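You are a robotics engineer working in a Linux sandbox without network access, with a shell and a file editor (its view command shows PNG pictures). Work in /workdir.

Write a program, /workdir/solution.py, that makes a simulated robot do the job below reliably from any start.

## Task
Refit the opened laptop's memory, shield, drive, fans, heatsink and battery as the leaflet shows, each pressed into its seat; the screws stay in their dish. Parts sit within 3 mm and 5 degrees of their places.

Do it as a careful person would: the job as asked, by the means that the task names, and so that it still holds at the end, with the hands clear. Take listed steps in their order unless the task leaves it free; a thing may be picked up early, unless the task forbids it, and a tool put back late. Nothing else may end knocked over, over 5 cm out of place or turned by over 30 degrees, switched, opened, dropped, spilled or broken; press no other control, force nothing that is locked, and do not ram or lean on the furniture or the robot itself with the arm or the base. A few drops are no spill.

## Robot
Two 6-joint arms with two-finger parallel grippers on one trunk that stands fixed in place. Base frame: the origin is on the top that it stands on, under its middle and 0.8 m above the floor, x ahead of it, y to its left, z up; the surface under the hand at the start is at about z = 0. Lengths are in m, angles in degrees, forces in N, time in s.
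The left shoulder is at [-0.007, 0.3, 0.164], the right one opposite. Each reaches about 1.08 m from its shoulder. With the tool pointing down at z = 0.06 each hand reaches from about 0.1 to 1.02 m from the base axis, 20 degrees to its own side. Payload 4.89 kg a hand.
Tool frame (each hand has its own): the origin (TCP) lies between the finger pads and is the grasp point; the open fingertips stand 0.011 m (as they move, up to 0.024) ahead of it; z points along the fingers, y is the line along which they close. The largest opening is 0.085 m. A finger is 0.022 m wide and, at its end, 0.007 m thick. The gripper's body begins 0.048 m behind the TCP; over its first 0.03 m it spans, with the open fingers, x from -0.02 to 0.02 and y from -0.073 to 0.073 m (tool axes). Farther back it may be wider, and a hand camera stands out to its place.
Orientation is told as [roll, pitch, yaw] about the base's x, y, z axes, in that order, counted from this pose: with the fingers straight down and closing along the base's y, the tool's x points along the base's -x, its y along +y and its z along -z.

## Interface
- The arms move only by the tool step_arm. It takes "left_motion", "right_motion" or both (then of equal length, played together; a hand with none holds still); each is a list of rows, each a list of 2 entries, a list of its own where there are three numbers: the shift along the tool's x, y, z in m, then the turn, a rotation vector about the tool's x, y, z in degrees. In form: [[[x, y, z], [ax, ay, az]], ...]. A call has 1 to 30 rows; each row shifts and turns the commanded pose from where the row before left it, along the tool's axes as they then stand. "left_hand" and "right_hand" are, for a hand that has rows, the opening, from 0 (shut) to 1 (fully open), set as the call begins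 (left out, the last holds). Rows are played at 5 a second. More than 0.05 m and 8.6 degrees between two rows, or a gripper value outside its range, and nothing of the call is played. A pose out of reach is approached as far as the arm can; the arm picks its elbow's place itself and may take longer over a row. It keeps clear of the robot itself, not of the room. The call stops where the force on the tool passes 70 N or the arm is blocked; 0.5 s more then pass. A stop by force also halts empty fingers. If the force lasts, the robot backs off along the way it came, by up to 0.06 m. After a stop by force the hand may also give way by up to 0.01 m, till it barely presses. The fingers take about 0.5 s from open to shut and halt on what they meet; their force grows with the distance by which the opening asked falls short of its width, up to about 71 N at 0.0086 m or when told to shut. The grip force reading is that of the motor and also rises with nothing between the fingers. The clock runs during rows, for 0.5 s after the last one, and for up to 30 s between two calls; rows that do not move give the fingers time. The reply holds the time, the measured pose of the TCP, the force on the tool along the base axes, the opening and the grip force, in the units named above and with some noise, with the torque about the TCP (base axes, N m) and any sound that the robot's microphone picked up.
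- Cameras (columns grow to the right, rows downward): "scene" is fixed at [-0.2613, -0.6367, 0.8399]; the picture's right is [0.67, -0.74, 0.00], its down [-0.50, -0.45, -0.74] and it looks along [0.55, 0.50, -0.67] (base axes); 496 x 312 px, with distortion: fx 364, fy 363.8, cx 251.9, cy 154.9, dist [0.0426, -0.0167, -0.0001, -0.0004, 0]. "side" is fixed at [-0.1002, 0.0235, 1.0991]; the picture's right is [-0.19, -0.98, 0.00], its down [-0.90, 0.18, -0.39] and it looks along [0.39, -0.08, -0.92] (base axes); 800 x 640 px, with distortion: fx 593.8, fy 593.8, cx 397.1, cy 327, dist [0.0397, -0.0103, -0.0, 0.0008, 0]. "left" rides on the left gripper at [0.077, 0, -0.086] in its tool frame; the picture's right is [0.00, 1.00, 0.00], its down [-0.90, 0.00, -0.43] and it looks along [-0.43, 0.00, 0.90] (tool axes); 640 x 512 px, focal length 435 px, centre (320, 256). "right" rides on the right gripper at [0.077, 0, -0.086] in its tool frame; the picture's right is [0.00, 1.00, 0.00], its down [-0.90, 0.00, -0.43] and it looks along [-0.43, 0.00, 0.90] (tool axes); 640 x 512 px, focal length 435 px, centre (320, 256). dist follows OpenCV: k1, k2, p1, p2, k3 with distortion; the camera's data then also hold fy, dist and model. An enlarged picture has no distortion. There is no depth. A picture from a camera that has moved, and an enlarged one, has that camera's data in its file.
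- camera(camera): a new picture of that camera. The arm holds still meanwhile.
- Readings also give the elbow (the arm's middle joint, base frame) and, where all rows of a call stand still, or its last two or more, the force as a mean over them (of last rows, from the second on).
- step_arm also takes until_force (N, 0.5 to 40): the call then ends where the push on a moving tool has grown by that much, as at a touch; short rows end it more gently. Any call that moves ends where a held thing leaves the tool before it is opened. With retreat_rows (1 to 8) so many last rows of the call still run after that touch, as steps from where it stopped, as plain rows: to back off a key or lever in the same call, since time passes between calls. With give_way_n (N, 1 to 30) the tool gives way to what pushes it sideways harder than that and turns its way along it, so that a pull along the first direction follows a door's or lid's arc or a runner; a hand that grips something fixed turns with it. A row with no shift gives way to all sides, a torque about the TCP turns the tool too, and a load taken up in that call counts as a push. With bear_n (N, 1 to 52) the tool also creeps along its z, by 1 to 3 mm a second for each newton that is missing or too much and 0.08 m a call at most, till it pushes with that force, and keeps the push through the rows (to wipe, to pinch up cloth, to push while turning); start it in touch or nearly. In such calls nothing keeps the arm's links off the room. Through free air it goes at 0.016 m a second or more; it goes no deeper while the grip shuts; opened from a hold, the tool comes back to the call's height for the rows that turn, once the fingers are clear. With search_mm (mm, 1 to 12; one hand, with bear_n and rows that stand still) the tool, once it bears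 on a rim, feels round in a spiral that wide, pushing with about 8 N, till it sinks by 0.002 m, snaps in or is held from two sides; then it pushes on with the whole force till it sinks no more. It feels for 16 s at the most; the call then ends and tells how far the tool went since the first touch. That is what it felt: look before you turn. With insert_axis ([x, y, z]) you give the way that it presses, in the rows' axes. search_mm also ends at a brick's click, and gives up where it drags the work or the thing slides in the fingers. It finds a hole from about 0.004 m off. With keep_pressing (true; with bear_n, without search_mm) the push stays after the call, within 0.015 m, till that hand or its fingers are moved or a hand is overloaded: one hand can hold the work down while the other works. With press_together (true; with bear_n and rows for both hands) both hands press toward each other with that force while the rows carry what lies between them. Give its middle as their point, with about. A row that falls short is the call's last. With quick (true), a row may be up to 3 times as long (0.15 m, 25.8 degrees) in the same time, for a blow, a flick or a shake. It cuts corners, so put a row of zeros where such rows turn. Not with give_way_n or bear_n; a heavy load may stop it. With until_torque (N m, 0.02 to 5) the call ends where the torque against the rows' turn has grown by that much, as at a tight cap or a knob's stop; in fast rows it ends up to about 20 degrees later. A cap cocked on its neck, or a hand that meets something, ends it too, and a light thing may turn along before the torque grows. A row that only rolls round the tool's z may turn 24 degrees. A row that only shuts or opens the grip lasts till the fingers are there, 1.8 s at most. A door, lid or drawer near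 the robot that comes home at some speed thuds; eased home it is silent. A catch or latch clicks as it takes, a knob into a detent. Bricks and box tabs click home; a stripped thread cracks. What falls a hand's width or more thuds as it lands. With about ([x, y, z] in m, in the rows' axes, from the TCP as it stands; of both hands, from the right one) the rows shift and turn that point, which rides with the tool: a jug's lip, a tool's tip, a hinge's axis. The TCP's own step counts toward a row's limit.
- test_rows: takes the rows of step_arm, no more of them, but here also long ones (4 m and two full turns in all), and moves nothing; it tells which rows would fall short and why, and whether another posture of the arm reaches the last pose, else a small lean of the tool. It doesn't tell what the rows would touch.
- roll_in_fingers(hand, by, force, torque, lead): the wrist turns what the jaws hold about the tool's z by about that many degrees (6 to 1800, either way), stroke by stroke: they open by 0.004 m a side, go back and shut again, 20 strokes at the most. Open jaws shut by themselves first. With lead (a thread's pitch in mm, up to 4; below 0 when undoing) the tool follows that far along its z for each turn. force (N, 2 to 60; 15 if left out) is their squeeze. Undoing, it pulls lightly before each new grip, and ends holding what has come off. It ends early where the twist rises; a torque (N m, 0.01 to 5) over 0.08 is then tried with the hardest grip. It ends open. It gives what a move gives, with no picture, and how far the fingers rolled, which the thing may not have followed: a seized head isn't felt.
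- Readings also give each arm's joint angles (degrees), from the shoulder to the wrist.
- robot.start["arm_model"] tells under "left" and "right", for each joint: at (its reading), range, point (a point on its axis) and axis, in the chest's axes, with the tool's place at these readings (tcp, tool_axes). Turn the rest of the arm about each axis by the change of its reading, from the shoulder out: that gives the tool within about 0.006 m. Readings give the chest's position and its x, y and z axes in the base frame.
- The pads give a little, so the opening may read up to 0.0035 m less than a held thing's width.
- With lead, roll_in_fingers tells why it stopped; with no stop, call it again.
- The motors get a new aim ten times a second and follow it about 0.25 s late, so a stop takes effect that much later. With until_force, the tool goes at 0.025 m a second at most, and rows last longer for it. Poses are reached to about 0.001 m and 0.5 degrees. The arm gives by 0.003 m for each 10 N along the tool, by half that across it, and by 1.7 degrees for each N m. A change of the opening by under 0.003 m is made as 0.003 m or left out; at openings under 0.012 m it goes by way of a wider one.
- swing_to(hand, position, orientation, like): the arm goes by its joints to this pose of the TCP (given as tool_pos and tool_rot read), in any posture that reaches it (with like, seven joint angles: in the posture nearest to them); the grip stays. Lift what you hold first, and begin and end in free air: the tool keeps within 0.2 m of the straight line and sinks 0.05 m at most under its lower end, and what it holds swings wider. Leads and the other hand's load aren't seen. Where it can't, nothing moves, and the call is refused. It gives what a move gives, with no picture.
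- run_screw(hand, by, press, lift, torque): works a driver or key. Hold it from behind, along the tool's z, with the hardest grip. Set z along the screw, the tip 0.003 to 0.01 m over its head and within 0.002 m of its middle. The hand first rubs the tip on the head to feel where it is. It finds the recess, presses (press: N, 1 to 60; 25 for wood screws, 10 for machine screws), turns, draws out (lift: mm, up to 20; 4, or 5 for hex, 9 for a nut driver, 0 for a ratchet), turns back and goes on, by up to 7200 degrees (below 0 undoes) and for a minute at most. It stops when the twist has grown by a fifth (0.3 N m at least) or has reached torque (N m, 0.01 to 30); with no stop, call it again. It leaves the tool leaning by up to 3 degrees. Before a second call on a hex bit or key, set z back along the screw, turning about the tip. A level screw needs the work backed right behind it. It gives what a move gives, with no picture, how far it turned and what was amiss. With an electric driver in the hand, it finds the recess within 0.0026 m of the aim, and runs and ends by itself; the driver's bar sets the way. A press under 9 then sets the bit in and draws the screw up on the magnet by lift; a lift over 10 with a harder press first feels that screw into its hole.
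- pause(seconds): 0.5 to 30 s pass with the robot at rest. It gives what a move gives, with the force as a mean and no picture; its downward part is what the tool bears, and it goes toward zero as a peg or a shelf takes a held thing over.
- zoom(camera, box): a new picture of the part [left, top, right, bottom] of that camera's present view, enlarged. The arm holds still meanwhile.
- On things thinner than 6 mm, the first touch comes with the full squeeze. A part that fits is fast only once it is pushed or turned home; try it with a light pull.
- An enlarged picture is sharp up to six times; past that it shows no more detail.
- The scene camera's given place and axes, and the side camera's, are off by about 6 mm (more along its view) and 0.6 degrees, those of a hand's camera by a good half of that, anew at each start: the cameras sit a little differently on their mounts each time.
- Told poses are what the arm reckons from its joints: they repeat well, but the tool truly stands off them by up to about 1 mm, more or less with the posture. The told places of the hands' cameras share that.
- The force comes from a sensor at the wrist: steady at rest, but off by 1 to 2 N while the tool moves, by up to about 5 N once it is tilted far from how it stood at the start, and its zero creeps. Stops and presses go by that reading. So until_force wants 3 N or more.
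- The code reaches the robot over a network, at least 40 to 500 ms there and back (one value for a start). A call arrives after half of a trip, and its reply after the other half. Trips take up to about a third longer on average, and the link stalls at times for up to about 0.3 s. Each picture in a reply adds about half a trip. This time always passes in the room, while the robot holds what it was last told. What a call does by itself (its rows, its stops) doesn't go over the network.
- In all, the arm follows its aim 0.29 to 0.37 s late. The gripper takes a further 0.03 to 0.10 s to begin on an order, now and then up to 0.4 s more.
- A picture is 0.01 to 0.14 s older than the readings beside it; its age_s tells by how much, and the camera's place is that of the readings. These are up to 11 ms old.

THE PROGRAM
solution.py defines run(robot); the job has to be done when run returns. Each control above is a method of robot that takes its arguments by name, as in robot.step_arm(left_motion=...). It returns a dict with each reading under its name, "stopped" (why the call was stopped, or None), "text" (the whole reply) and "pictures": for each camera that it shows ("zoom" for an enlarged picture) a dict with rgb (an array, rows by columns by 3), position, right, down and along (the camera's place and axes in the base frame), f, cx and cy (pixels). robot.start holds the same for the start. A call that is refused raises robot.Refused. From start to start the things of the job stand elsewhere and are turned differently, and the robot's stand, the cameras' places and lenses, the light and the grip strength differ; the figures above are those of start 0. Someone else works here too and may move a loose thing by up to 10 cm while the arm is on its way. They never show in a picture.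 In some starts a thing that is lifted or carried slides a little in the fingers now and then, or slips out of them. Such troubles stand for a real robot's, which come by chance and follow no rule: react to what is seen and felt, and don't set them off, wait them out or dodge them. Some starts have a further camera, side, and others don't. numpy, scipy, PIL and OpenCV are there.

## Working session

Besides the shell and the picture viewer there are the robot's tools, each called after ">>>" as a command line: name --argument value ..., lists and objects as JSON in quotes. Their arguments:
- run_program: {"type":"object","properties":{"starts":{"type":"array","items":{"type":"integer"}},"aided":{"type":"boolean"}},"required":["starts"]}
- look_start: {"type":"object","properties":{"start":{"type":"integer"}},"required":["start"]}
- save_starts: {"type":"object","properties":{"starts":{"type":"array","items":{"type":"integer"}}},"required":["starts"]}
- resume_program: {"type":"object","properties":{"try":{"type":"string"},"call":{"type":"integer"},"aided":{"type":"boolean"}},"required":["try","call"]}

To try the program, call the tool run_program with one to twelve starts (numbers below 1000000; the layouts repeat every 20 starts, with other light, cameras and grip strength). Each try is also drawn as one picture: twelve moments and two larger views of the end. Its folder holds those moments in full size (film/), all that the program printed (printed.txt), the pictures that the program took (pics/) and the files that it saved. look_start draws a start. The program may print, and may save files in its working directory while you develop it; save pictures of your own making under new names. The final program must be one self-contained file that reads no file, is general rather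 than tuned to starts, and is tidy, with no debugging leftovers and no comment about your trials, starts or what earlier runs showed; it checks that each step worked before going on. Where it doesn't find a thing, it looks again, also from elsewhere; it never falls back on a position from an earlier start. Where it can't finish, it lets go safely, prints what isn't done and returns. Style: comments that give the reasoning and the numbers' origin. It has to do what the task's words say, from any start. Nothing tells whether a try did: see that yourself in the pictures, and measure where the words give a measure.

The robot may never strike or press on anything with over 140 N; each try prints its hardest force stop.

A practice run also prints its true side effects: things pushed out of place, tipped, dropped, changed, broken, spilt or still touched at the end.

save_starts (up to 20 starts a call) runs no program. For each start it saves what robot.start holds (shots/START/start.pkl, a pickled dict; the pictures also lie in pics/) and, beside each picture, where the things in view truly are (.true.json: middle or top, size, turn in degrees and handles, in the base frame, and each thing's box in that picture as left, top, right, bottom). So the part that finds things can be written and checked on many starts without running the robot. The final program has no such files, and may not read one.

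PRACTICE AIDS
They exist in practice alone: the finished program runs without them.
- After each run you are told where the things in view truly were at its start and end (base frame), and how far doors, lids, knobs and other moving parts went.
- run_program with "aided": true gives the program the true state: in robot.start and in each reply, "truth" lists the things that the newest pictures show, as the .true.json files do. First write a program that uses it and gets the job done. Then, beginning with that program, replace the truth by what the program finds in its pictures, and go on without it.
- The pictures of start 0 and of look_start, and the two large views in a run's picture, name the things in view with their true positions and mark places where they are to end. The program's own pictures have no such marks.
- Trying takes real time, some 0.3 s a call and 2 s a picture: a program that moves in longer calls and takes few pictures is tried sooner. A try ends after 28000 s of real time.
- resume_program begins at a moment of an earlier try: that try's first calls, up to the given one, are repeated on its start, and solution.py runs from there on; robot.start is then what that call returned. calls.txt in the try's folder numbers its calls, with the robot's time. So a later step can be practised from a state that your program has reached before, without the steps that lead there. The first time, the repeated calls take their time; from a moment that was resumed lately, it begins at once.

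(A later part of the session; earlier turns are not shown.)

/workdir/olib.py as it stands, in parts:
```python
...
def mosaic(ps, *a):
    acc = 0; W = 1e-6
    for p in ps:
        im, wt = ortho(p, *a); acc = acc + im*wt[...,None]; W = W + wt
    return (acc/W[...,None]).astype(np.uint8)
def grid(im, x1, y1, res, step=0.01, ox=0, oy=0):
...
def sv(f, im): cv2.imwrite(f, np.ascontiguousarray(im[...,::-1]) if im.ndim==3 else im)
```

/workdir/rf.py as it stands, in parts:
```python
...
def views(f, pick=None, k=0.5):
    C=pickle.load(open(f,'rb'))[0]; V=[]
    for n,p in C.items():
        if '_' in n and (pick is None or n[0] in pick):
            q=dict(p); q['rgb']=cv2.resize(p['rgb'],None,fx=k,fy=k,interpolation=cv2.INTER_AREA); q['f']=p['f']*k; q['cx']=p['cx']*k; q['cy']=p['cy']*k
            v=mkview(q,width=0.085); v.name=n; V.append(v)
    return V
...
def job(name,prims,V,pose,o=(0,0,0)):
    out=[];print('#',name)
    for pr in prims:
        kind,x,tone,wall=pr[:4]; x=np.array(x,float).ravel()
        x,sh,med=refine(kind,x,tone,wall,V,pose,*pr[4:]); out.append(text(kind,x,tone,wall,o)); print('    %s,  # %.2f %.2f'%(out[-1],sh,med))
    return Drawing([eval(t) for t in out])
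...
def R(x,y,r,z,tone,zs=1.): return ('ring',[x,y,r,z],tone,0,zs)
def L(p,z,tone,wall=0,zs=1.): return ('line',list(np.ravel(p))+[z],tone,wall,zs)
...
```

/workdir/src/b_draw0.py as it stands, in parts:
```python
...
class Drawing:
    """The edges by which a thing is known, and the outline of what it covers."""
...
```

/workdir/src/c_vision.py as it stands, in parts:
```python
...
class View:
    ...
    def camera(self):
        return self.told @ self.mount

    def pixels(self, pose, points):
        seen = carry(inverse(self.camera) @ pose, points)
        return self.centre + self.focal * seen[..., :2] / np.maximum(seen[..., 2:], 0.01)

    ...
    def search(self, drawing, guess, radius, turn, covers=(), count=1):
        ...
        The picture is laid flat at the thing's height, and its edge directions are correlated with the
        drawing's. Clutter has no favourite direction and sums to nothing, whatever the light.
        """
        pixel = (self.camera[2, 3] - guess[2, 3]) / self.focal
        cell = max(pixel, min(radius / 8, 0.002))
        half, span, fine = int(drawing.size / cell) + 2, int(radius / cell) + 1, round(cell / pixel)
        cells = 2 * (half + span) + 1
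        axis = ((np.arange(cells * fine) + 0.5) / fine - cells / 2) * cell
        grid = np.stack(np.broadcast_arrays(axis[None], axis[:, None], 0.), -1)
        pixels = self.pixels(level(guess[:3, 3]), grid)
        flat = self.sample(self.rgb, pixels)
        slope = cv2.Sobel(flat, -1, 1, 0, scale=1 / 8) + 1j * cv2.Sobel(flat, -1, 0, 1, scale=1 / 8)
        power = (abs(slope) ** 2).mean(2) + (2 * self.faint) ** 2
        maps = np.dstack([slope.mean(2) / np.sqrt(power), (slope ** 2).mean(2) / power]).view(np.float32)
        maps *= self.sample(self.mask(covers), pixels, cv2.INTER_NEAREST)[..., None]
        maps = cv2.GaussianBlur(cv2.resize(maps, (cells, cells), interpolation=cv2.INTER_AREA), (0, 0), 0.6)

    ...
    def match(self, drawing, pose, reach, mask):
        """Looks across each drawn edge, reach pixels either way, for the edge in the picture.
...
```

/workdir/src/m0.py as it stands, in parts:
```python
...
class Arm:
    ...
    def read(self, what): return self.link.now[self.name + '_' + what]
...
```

```bash
cd /workdir && python3 - <<'E'
s=open('src/c_vision.py').read()
s=s.replace("np.broadcast_arrays(axis[None], axis[:, None], 0.)","np.broadcast_arrays(axis[None], axis[:, None], np.median(drawing.points[:, 2]))")
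open('src/c_vision.py','w').write(s)
E
python3 t1.py
```

```text
memory module_held         (234.40 121.12 62.06 | -0.70 0.14 -0.20) 0.80 (0.0s)
memory module_hover        (226.56 -267.78 25.59 | -0.07 -0.90 0.19) 0.61 (0.0s) L (299.14 -298.07 1.13 | 0.02 -0.02 0.04) 0.84 (1.1s) rel (-72.54 30.36 24.48 | -0.09 -0.87 0.15)
memory module_touch        (226.86 -268.02 14.30 | 0.02 -0.73 0.23) 0.61 (0.0s) L (299.03 -298.25 1.26 | 0.06 -0.03 0.05) 0.77 (0.9s) rel (-72.14 30.31 13.05 | -0.03 -0.70 0.18)
memory module_free         (226.07 -268.22 14.38 | -0.01 -0.01 -0.15) 0.77 (0.0s) L (299.14 -298.22 1.21 | 0.01 -0.00 0.04) 0.91 (0.6s) rel (-73.04 30.06 13.17 | -0.02 -0.01 -0.20)
memory module_pressed      (226.45 -268.47 13.17 | 0.14 -0.16 -0.13) 0.82 (0.0s) L (299.23 -298.23 1.09 | 0.02 0.02 0.04) 0.95 (0.6s) rel (-72.76 29.81 12.04 | 0.12 -0.18 -0.16)
teal ssd_held              (202.42 25.64 63.70 | 0.53 0.49 89.94) 0.76 (0.1s)
teal ssd_hover             (188.82 -303.07 31.42 | 0.69 0.15 -0.03) 0.78 (0.1s) L (299.30 -298.10 0.99 | 0.14 -0.01 0.09) 0.69 (0.6s) rel (-110.48 -4.72 30.46 | 0.55 0.16 -0.11)
teal ssd_touch             (188.89 -302.71 22.59 | 0.88 0.21 -0.12) 0.72 (0.1s) L (299.35 -297.97 1.24 | 0.22 -0.16 0.08) 0.60 (1.1s) rel (-110.41 -4.50 21.68 | 0.66 0.37 -0.20)
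teal ssd_free              (188.43 -302.35 16.74 | 1.45 0.23 0.08) 0.93 (0.0s) L (299.23 -298.12 1.21 | 0.11 -0.09 0.07) 0.81 (0.7s) rel (-110.78 -4.07 15.70 | 1.35 0.32 0.01)
teal ssd_pressed           (185.58 -302.37 14.19 | 0.58 0.05 0.01) 0.90 (0.0s) L (296.36 -297.86 0.87 | 0.09 -0.05 0.08) 0.88 (0.5s) rel (-110.77 -4.34 13.41 | 0.49 0.10 -0.06)
memory shield_held         (170.36 120.69 59.54 | 0.37 -1.06 0.11) 0.83 (0.1s)
memory shield_hover        (226.32 -268.38 25.19 | 0.59 -0.98 0.26) 0.76 (0.1s) L (296.31 -298.23 1.17 | 0.00 -0.05 0.03) 0.89 (0.9s) rel (-69.96 29.89 24.07 | 0.58 -0.93 0.24)
memory shield_touch        (225.95 -268.11 16.77 | 0.47 -1.16 0.21) 0.83 (0.1s) L (296.19 -298.08 1.28 | 0.02 -0.09 0.05) 0.81 (0.8s) rel (-70.20 30.04 15.58 | 0.45 -1.07 0.17)
memory shield_free         (222.95 -267.84 17.46 | -0.34 -1.53 -0.26) 0.77 (0.1s) L (296.08 -298.09 1.31 | 0.05 -0.01 0.05) 0.89 (0.6s) rel (-73.10 30.32 16.14 | -0.40 -1.52 -0.31)
memory shield_pressed      (223.05 -267.79 17.61 | 0.07 -1.97 0.07) 0.83 (0.0s) L (296.15 -297.88 1.17 | 0.06 -0.02 0.05) 0.91 (0.7s) rel (-73.07 30.18 16.43 | 0.00 -1.95 0.01)
brown cooling fan_above    (203.65 320.38 22.54 | -0.50 0.78 -0.15) 0.97 (0.1s)
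brown cooling fan_held     (203.95 320.77 55.74 | -0.44 -0.31 0.83) 0.77 (0.1s)
brown cooling fan_hover    (283.54 -177.91 29.13 | -0.61 0.72 1.56) 0.60 (0.1s) L (299.82 -297.94 1.73 | 0.04 -0.02 -0.07) 0.93 (0.9s) rel (-16.41 120.03 27.32 | -0.65 0.74 1.62)
brown cooling fan_touch    (287.05 -177.98 15.02 | 0.75 0.72 -0.30) 0.37 (0.1s) L (299.54 -297.91 1.70 | 0.03 -0.02 -0.00) 0.87 (0.7s) rel (-12.49 119.93 13.26 | 0.72 0.75 -0.29)
brown cooling fan_free     (282.93 -178.09 17.50 | -0.43 1.28 -0.19) 0.67 (0.1s) L (299.66 -297.72 1.90 | -0.03 -0.05 -0.10) 0.93 (0.9s) rel (-16.92 119.59 15.69 | -0.40 1.33 -0.09)
brown cooling fan_pressed  (287.96 -178.39 14.31 | 0.39 -0.99 -0.73) 0.28 (0.1s) L (299.36 -298.34 1.81 | -0.04 -0.03 -0.09) 0.88 (0.7s) rel (-11.59 119.92 12.58 | 0.42 -0.96 -0.64)
black cooling fan_above    (203.90 220.55 22.51 | -0.01 0.08 -0.03) 0.97 (0.1s)
black cooling fan_held     (204.07 220.19 56.29 | -0.15 0.11 -0.69) 0.96 (0.1s)
black cooling fan_hover    (283.34 -413.67 30.09 | -0.23 -0.17 -2.05) 0.67 (0.1s) L (300.65 -297.86 1.70 | -0.05 0.06 -0.03) 0.86 (0.6s) rel (-17.28 -115.84 28.27 | -0.18 -0.23 -2.02)
black cooling fan_touch    (281.33 -413.99 17.37 | 1.07 -1.06 -0.51) 0.33 (0.1s) L (300.60 -297.84 1.57 | -0.11 0.17 0.02) 0.84 (1.2s) rel (-19.36 -116.18 15.52 | 1.18 -1.23 -0.52)
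black cooling fan_free     (282.80 -413.23 17.52 | -0.66 1.67 -1.16) 0.63 (0.1s) L (300.33 -297.74 1.86 | 0.05 0.02 -0.03) 0.91 (0.7s) rel (-17.48 -115.48 15.76 | -0.71 1.65 -1.13)
black cooling fan_pressed  (282.22 -413.48 16.85 | -0.77 2.04 -1.04) 0.75 (0.1s) L (300.49 -297.94 1.82 | 0.02 0.04 -0.03) 0.93 (0.6s) rel (-18.21 -115.54 15.05 | -0.79 2.00 -1.01)
heatsink_above             (341.97 180.99 19.62 | -0.64 -0.65 -0.06) 0.99 (0.7s)
heatsink_held              (343.64 181.06 53.89 | -1.01 -0.13 -0.09) 0.93 (1.1s)
heatsink_hover             (262.59 -303.05 32.09 | 0.40 0.39 -0.03) 0.54 (0.9s) L (299.38 -298.30 0.93 | -0.11 -0.01 0.13) 0.61 (0.5s) rel (-36.79 -4.73 31.16 | 0.51 0.40 -0.16)
heatsink_touch             (262.50 -298.92 20.89 | -0.17 0.08 -0.01) 0.57 (1.0s) L (299.26 -298.30 1.15 | 0.13 0.01 0.04) 0.47 (0.7s) rel (-36.77 -0.54 19.74 | -0.30 0.08 -0.06)
heatsink_free              (262.77 -298.96 18.73 | -0.36 -0.31 -0.16) 0.47 (0.8s) L (299.30 -298.27 1.12 | -0.04 -0.01 0.09) 0.82 (0.5s) rel (-36.53 -0.65 17.62 | -0.33 -0.30 -0.25)
heatsink_pressed           (261.16 -306.07 17.46 | -1.51 -0.66 0.12) 0.45 (0.8s) L (299.24 -298.34 0.84 | -0.09 0.07 0.04) 0.78 (0.5s) rel (-38.10 -7.72 16.56 | -1.42 -0.73 0.07)
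```

View /workdir/v/b.png

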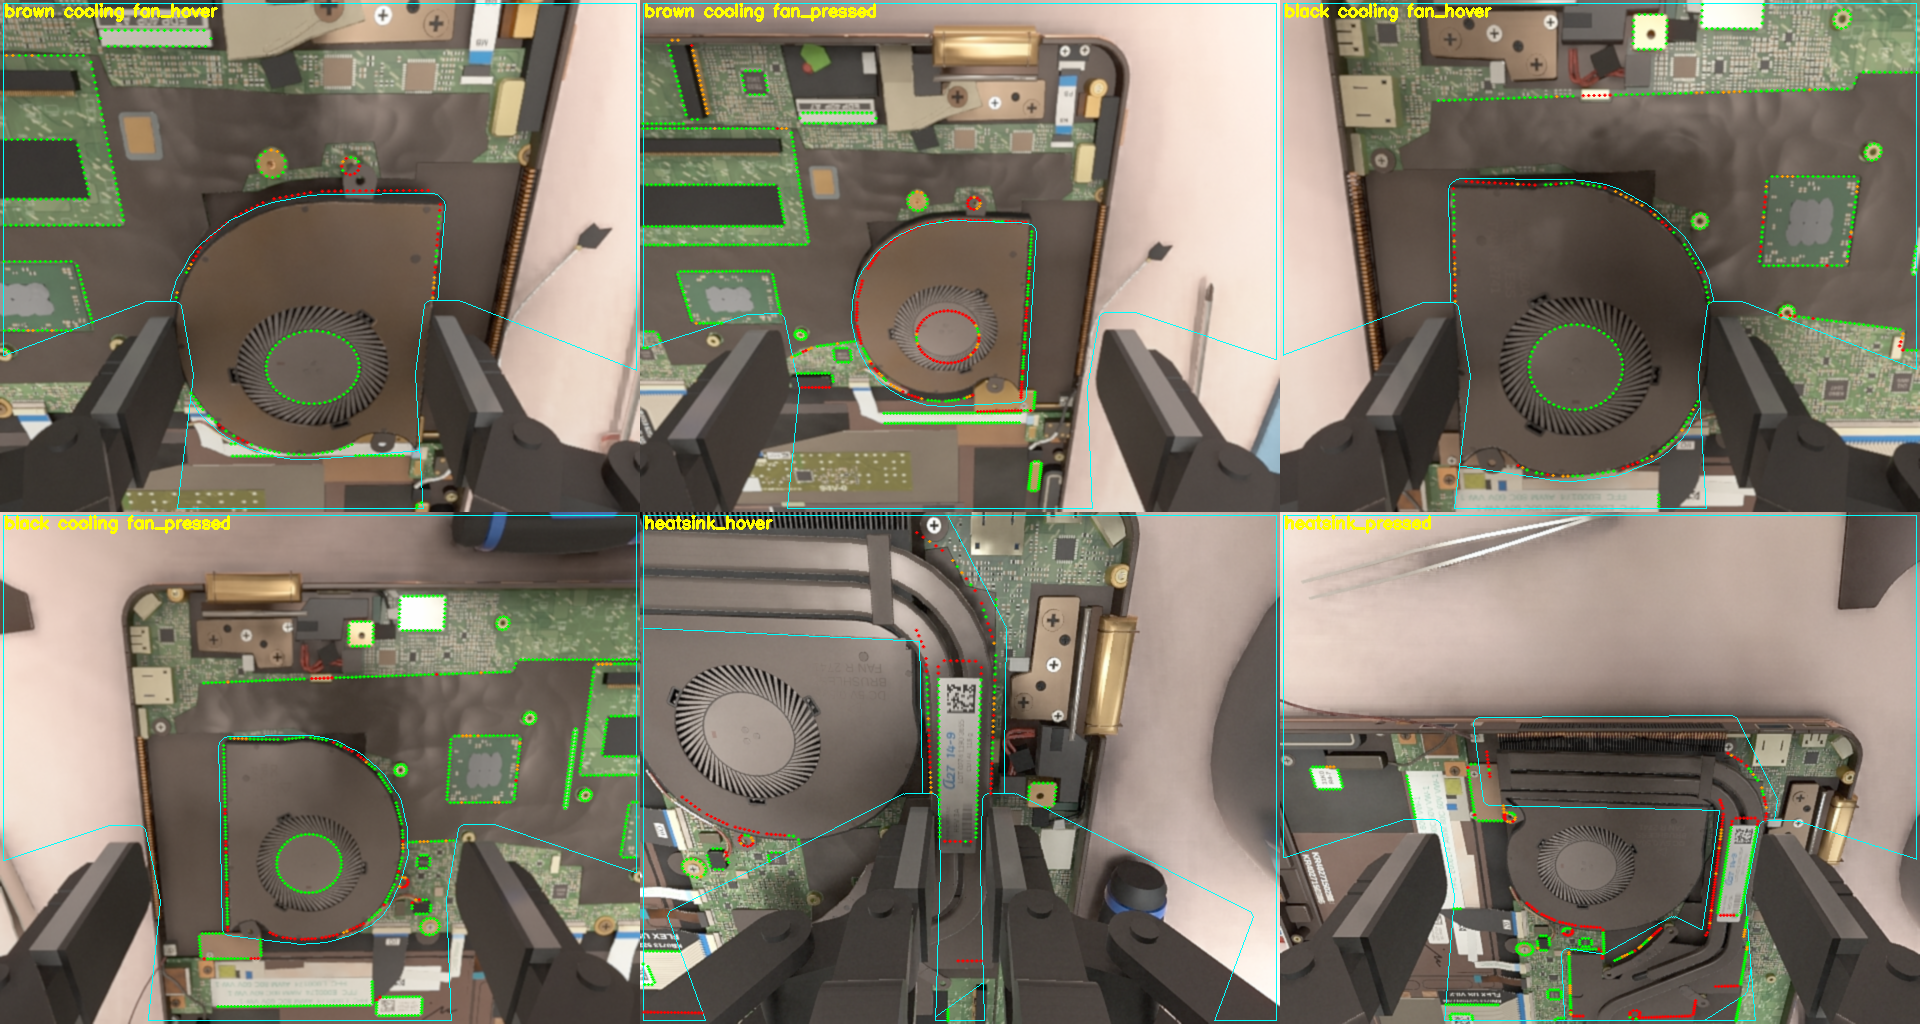

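```bash
cd /workdir && python3 - <<'E'
from ba import *
C,P,x=pickle.load(open('ba_parts.pkl','rb'))
ps=[C[k] for k in C if k[0] in 'i' and '_' in k]
im=mosaic(ps,0.28,0.405,-0.005,0.19,0.0205,0.00014)
im=np.uint8(255*(im/255)**0.6)
a=grid(im,0.405,0.19,0.00014,0.01,0.342,0.181)
im=mosaic(ps,0.28,0.405,0.17,0.365,0.0185,0.00014)
im=np.uint8(255*(im/255)**0.6)
b=grid(im,0.405,0.365,0.00014,0.01,0.342,0.181)
sv('v/a.png',np.vstack([a,b]))
im=cv2.imread('runs/008_start4/x_leafabove.png'); cv2.imwrite('v/b.png',cv2.resize(im[50:460,20:580],None,fx=3,fy=3,interpolation=cv2.INTER_CUBIC))
# heights at the front of the laptop
C,P,x=pickle.load(open('ba_lap.pkl','rb')); P=(P-[.35,.05,0])*1000
for x0 in range(100,130,3):
    m=(P[:,0]>x0)&(P[:,0]<x0+3)&(abs(P[:,1])<140); print(x0,m.sum(),np.percentile(P[m,2],[10,50,90]).round(1) if m.any() else '')
E
```

```text
100 10 [7.6 8.6 9.3]
103 11 [7.9 8.1 8.2]
106 7 [7.7 8.2 8.3]
109 3 [8.1 8.1 8.9]
112 1 [11.2 11.2 11.2]
115 0 
118 3 [11.2 11.6 12.9]
121 0 
124 0 
127 0 
```

View /workdir/v/a.png

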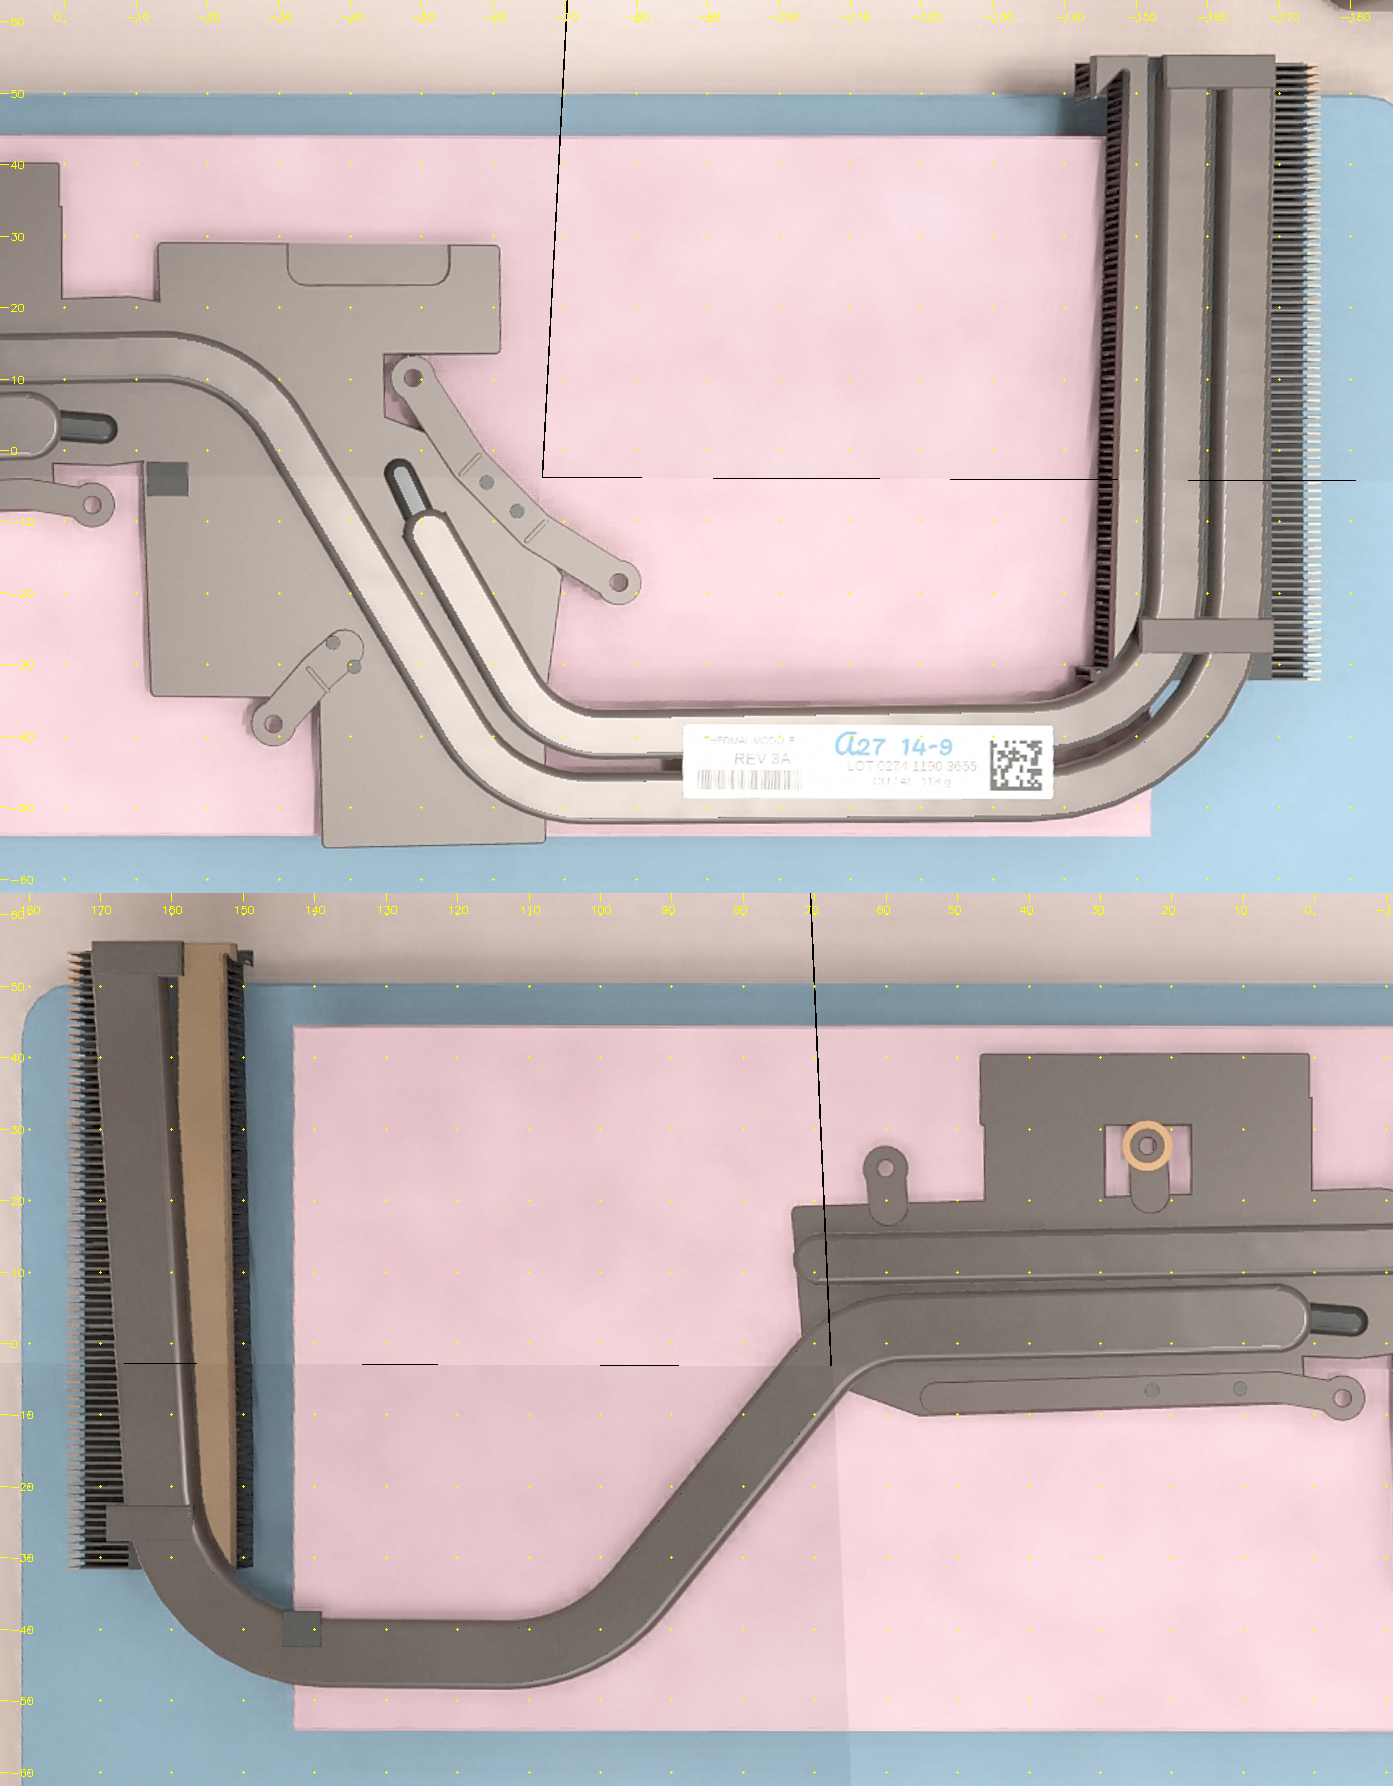

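View /workdir/v/b.png

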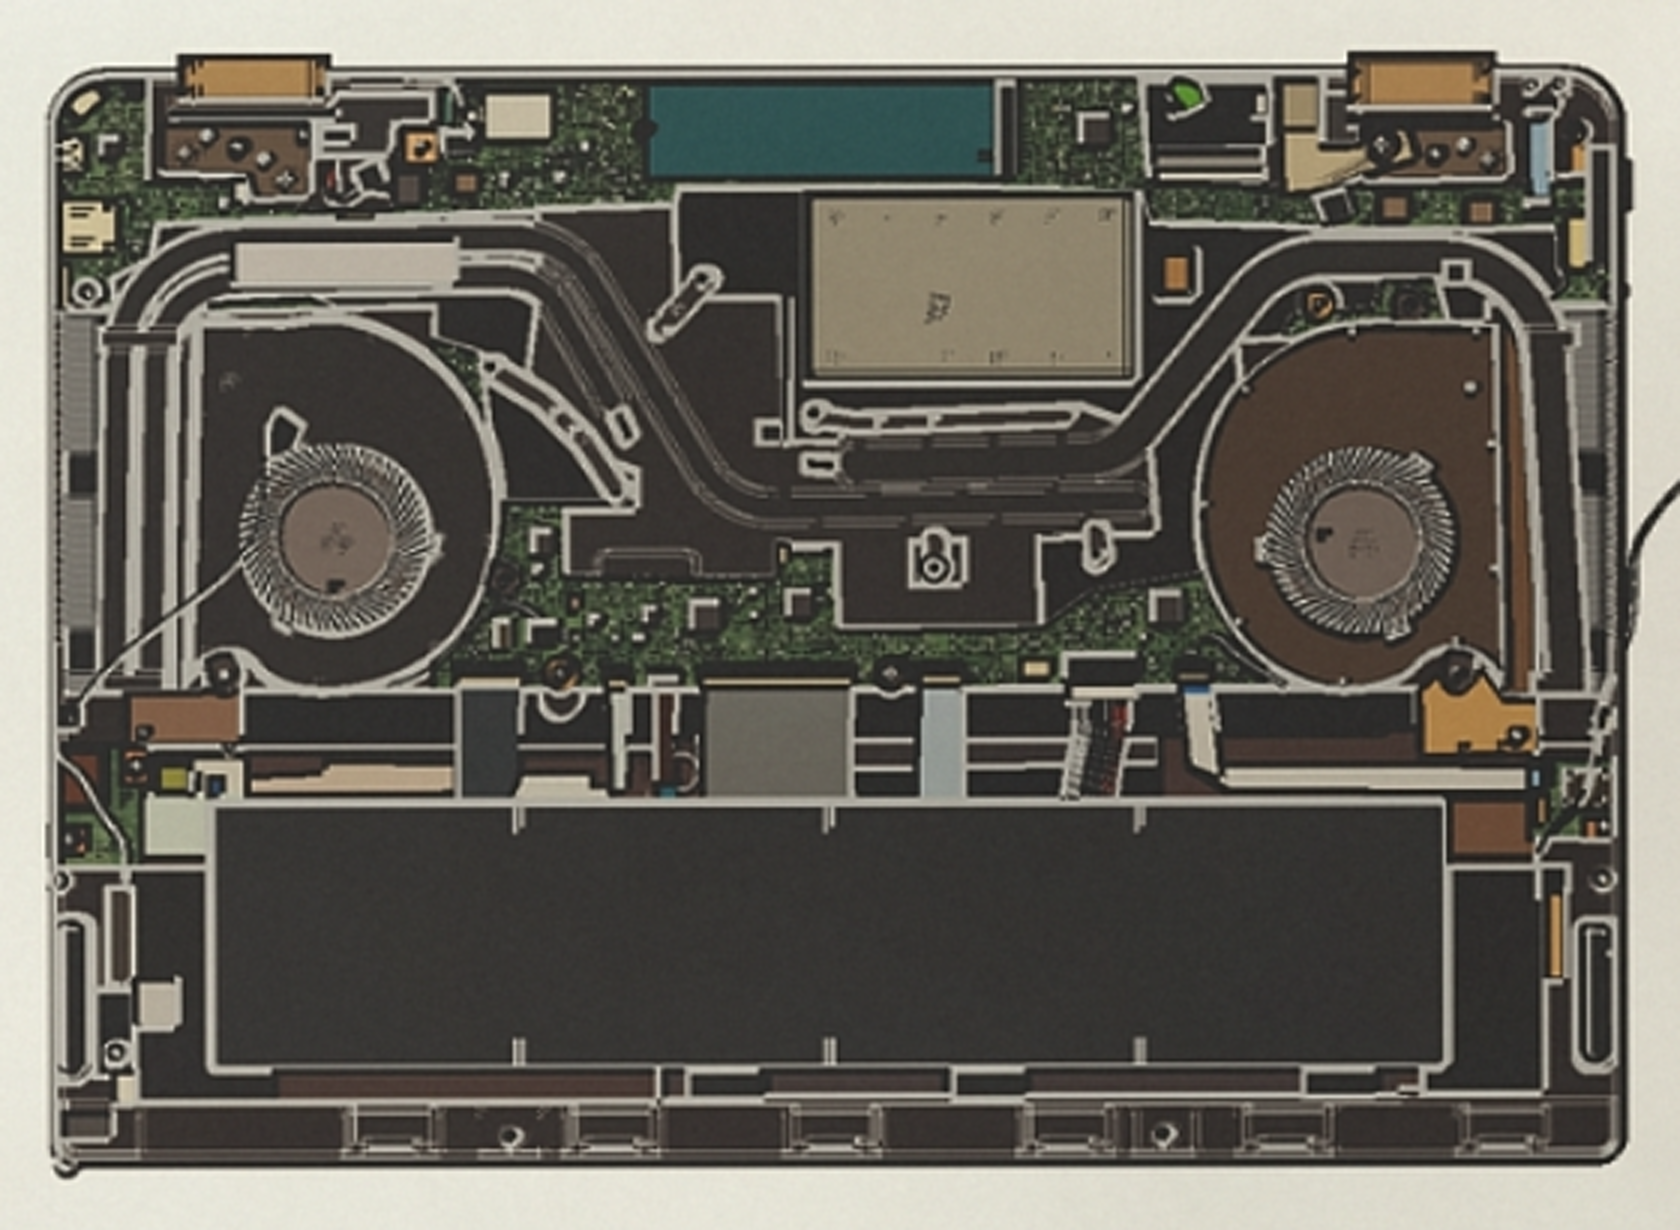

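```bash
cd /workdir && cat > rf4.py <<'E'
from rf import *
V=views('ba_parts.pkl'); PO=pickle.load(open('po.pkl','rb'))
def A(*p): return [(63-.14*v,9-.14*u) for u,v in p]
def Bm(*p): return [(63-.14*(v-893),184-.14*u) for u,v in p]
job('hs',[L(Bm((820,1281))+A((170,378),(215,388),(257,418),(462,748),(507,797),(565,818),(1040,815),(1110,797),(1188,743),(1243,660)),-.3,1),
L(A((675,778),(570,777),(522,758),(487,722),(287,392),(243,353),(180,335))+Bm((820,1238)),-.3,1),
L(A((416,538),(508,698),(547,737),(600,752),(675,752)),-.3,1),L(A((1142,658),(1100,694),(1040,715),(590,718),(552,697),(442,522)),-.3,1),
L(Bm((138,1545),(182,1618),(246,1667),(310,1684),(510,1685),(569,1669),(623,1628),(843,1383),(890,1357),(1275,1347)),-.3,1),
L(Bm((1275,1288),(880,1296),(831,1313),(792,1352),(602,1577),(561,1610),(510,1623),(325,1623)),-.3,1),
L(A((1272,615),(1273,90)),0,1),L(A((1226,90),(1224,615)),0,1),L(A((1207,615),(1210,90)),0,1),L(A((1165,90),(1160,615)),0,1),
L(Bm((93,980),(123,1500)),0,1),R(27.8,23.3,3.5,-1.2,1)],V,PO['hs'])
for n,d in (('brown',BROWN_FAN),('black',BLACK_FAN)):
    m=d.walls>0
    for ins in (0.5,0.8,1.1):
        e=Drawing([np.c_[d.points[m]*1000-d.normals[m]*ins,d.normals[m],np.ones(m.sum()),np.zeros(m.sum())]]); r=[]
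        for v in V:
            P,s,a,f=v.match(e,PO[n],2,v.clear); r+=list((((s-v.pixels(PO[n],P))*a).sum(1)*(v.camera[2,3]-.02)*1000/v.focal)[f])
        print(n,ins,len(r),np.percentile(r,[25,50,75]))
E
python3 rf4.py
```

```text
# hs
    line([(8.5, 69.2), (10.2, -14.9), (8.8, -21.3), (4.6, -26.9), (-42.8, -55.2), (-48.7, -61.6), (-51.6, -70), (-51, -136.9), (-49, -146.8), (-41.7, -157.9), (-29.8, -165.6)], -0.6, BRIGHT),  # 0.97 0.07
    line([(-46.1, -85.5), (-46.3, -70.5), (-43.7, -63.5), (-38.9, -58.9), (7.7, -31), (13.2, -24.5), (15.8, -16.4), (14.3, 69.2)], -0.4, BRIGHT),  # 0.89 0.05
    line([(-12.5, -49), (-35.3, -62), (-40.7, -67.4), (-42.6, -74.7), (-42.3, -85.5)], -0.5, BRIGHT),  # 0.97 0.08
    line([(-28.6, -150.4), (-34.2, -144.7), (-36.5, -137.1), (-37.5, -73.3), (-34.8, -67.5), (-9.9, -53.1)], -0.4, BRIGHT),  # 0.92 0.07
    line([(-28.3, 164.7), (-38.5, 158.5), (-45.4, 149.6), (-47.5, 140.6), (-48, 112.4), (-46.6, 104), (-41.6, 95), (-5.6, 65.5), (-2.4, 59.7), (-0.9, 5.5)], -0.6, BRIGHT),  # 0.67 0.06
    line([(7.4, 5.5), (6.1, 60.7), (3.6, 67.4), (-2, 72.2), (-34.2, 98.3), (-38.7, 105), (-39.8, 112.5), (-39.6, 138.5)], 1.4, BRIGHT),  # 0.57 0.07
    line([(-23, -166.7), (50.4, -169)], -0.1, BRIGHT),  # 0.62 0.19
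    line([(50.4, -162.9), (-23.1, -161.4)], -0.9, BRIGHT),  # 1.00 0.07
    line([(-23, -157.9), (50.4, -160.2)], 0.1, BRIGHT),  # 0.63 0.24
    line([(50.4, -154.3), (-23.1, -152.9)], -0.8, BRIGHT),  # 0.95 0.09
    line([(50.8, 171.7), (-22, 167.2)], 0.3, BRIGHT),  # 0.99 0.08
    ring(27.6, 23.4, 3.5, -1, BRIGHT),  # 0.59 0.04
brown 0.5 389 [-0.584 -0.421 -0.327]
brown 0.8 388 [-0.229 -0.086 -0.011]
brown 1.1 388 [0.05  0.229 0.309]
black 0.5 757 [-0.599 -0.514 -0.4  ]
black 0.8 768 [-0.318 -0.188 -0.101]
black 1.1 770 [-0.014  0.116  0.205]
```

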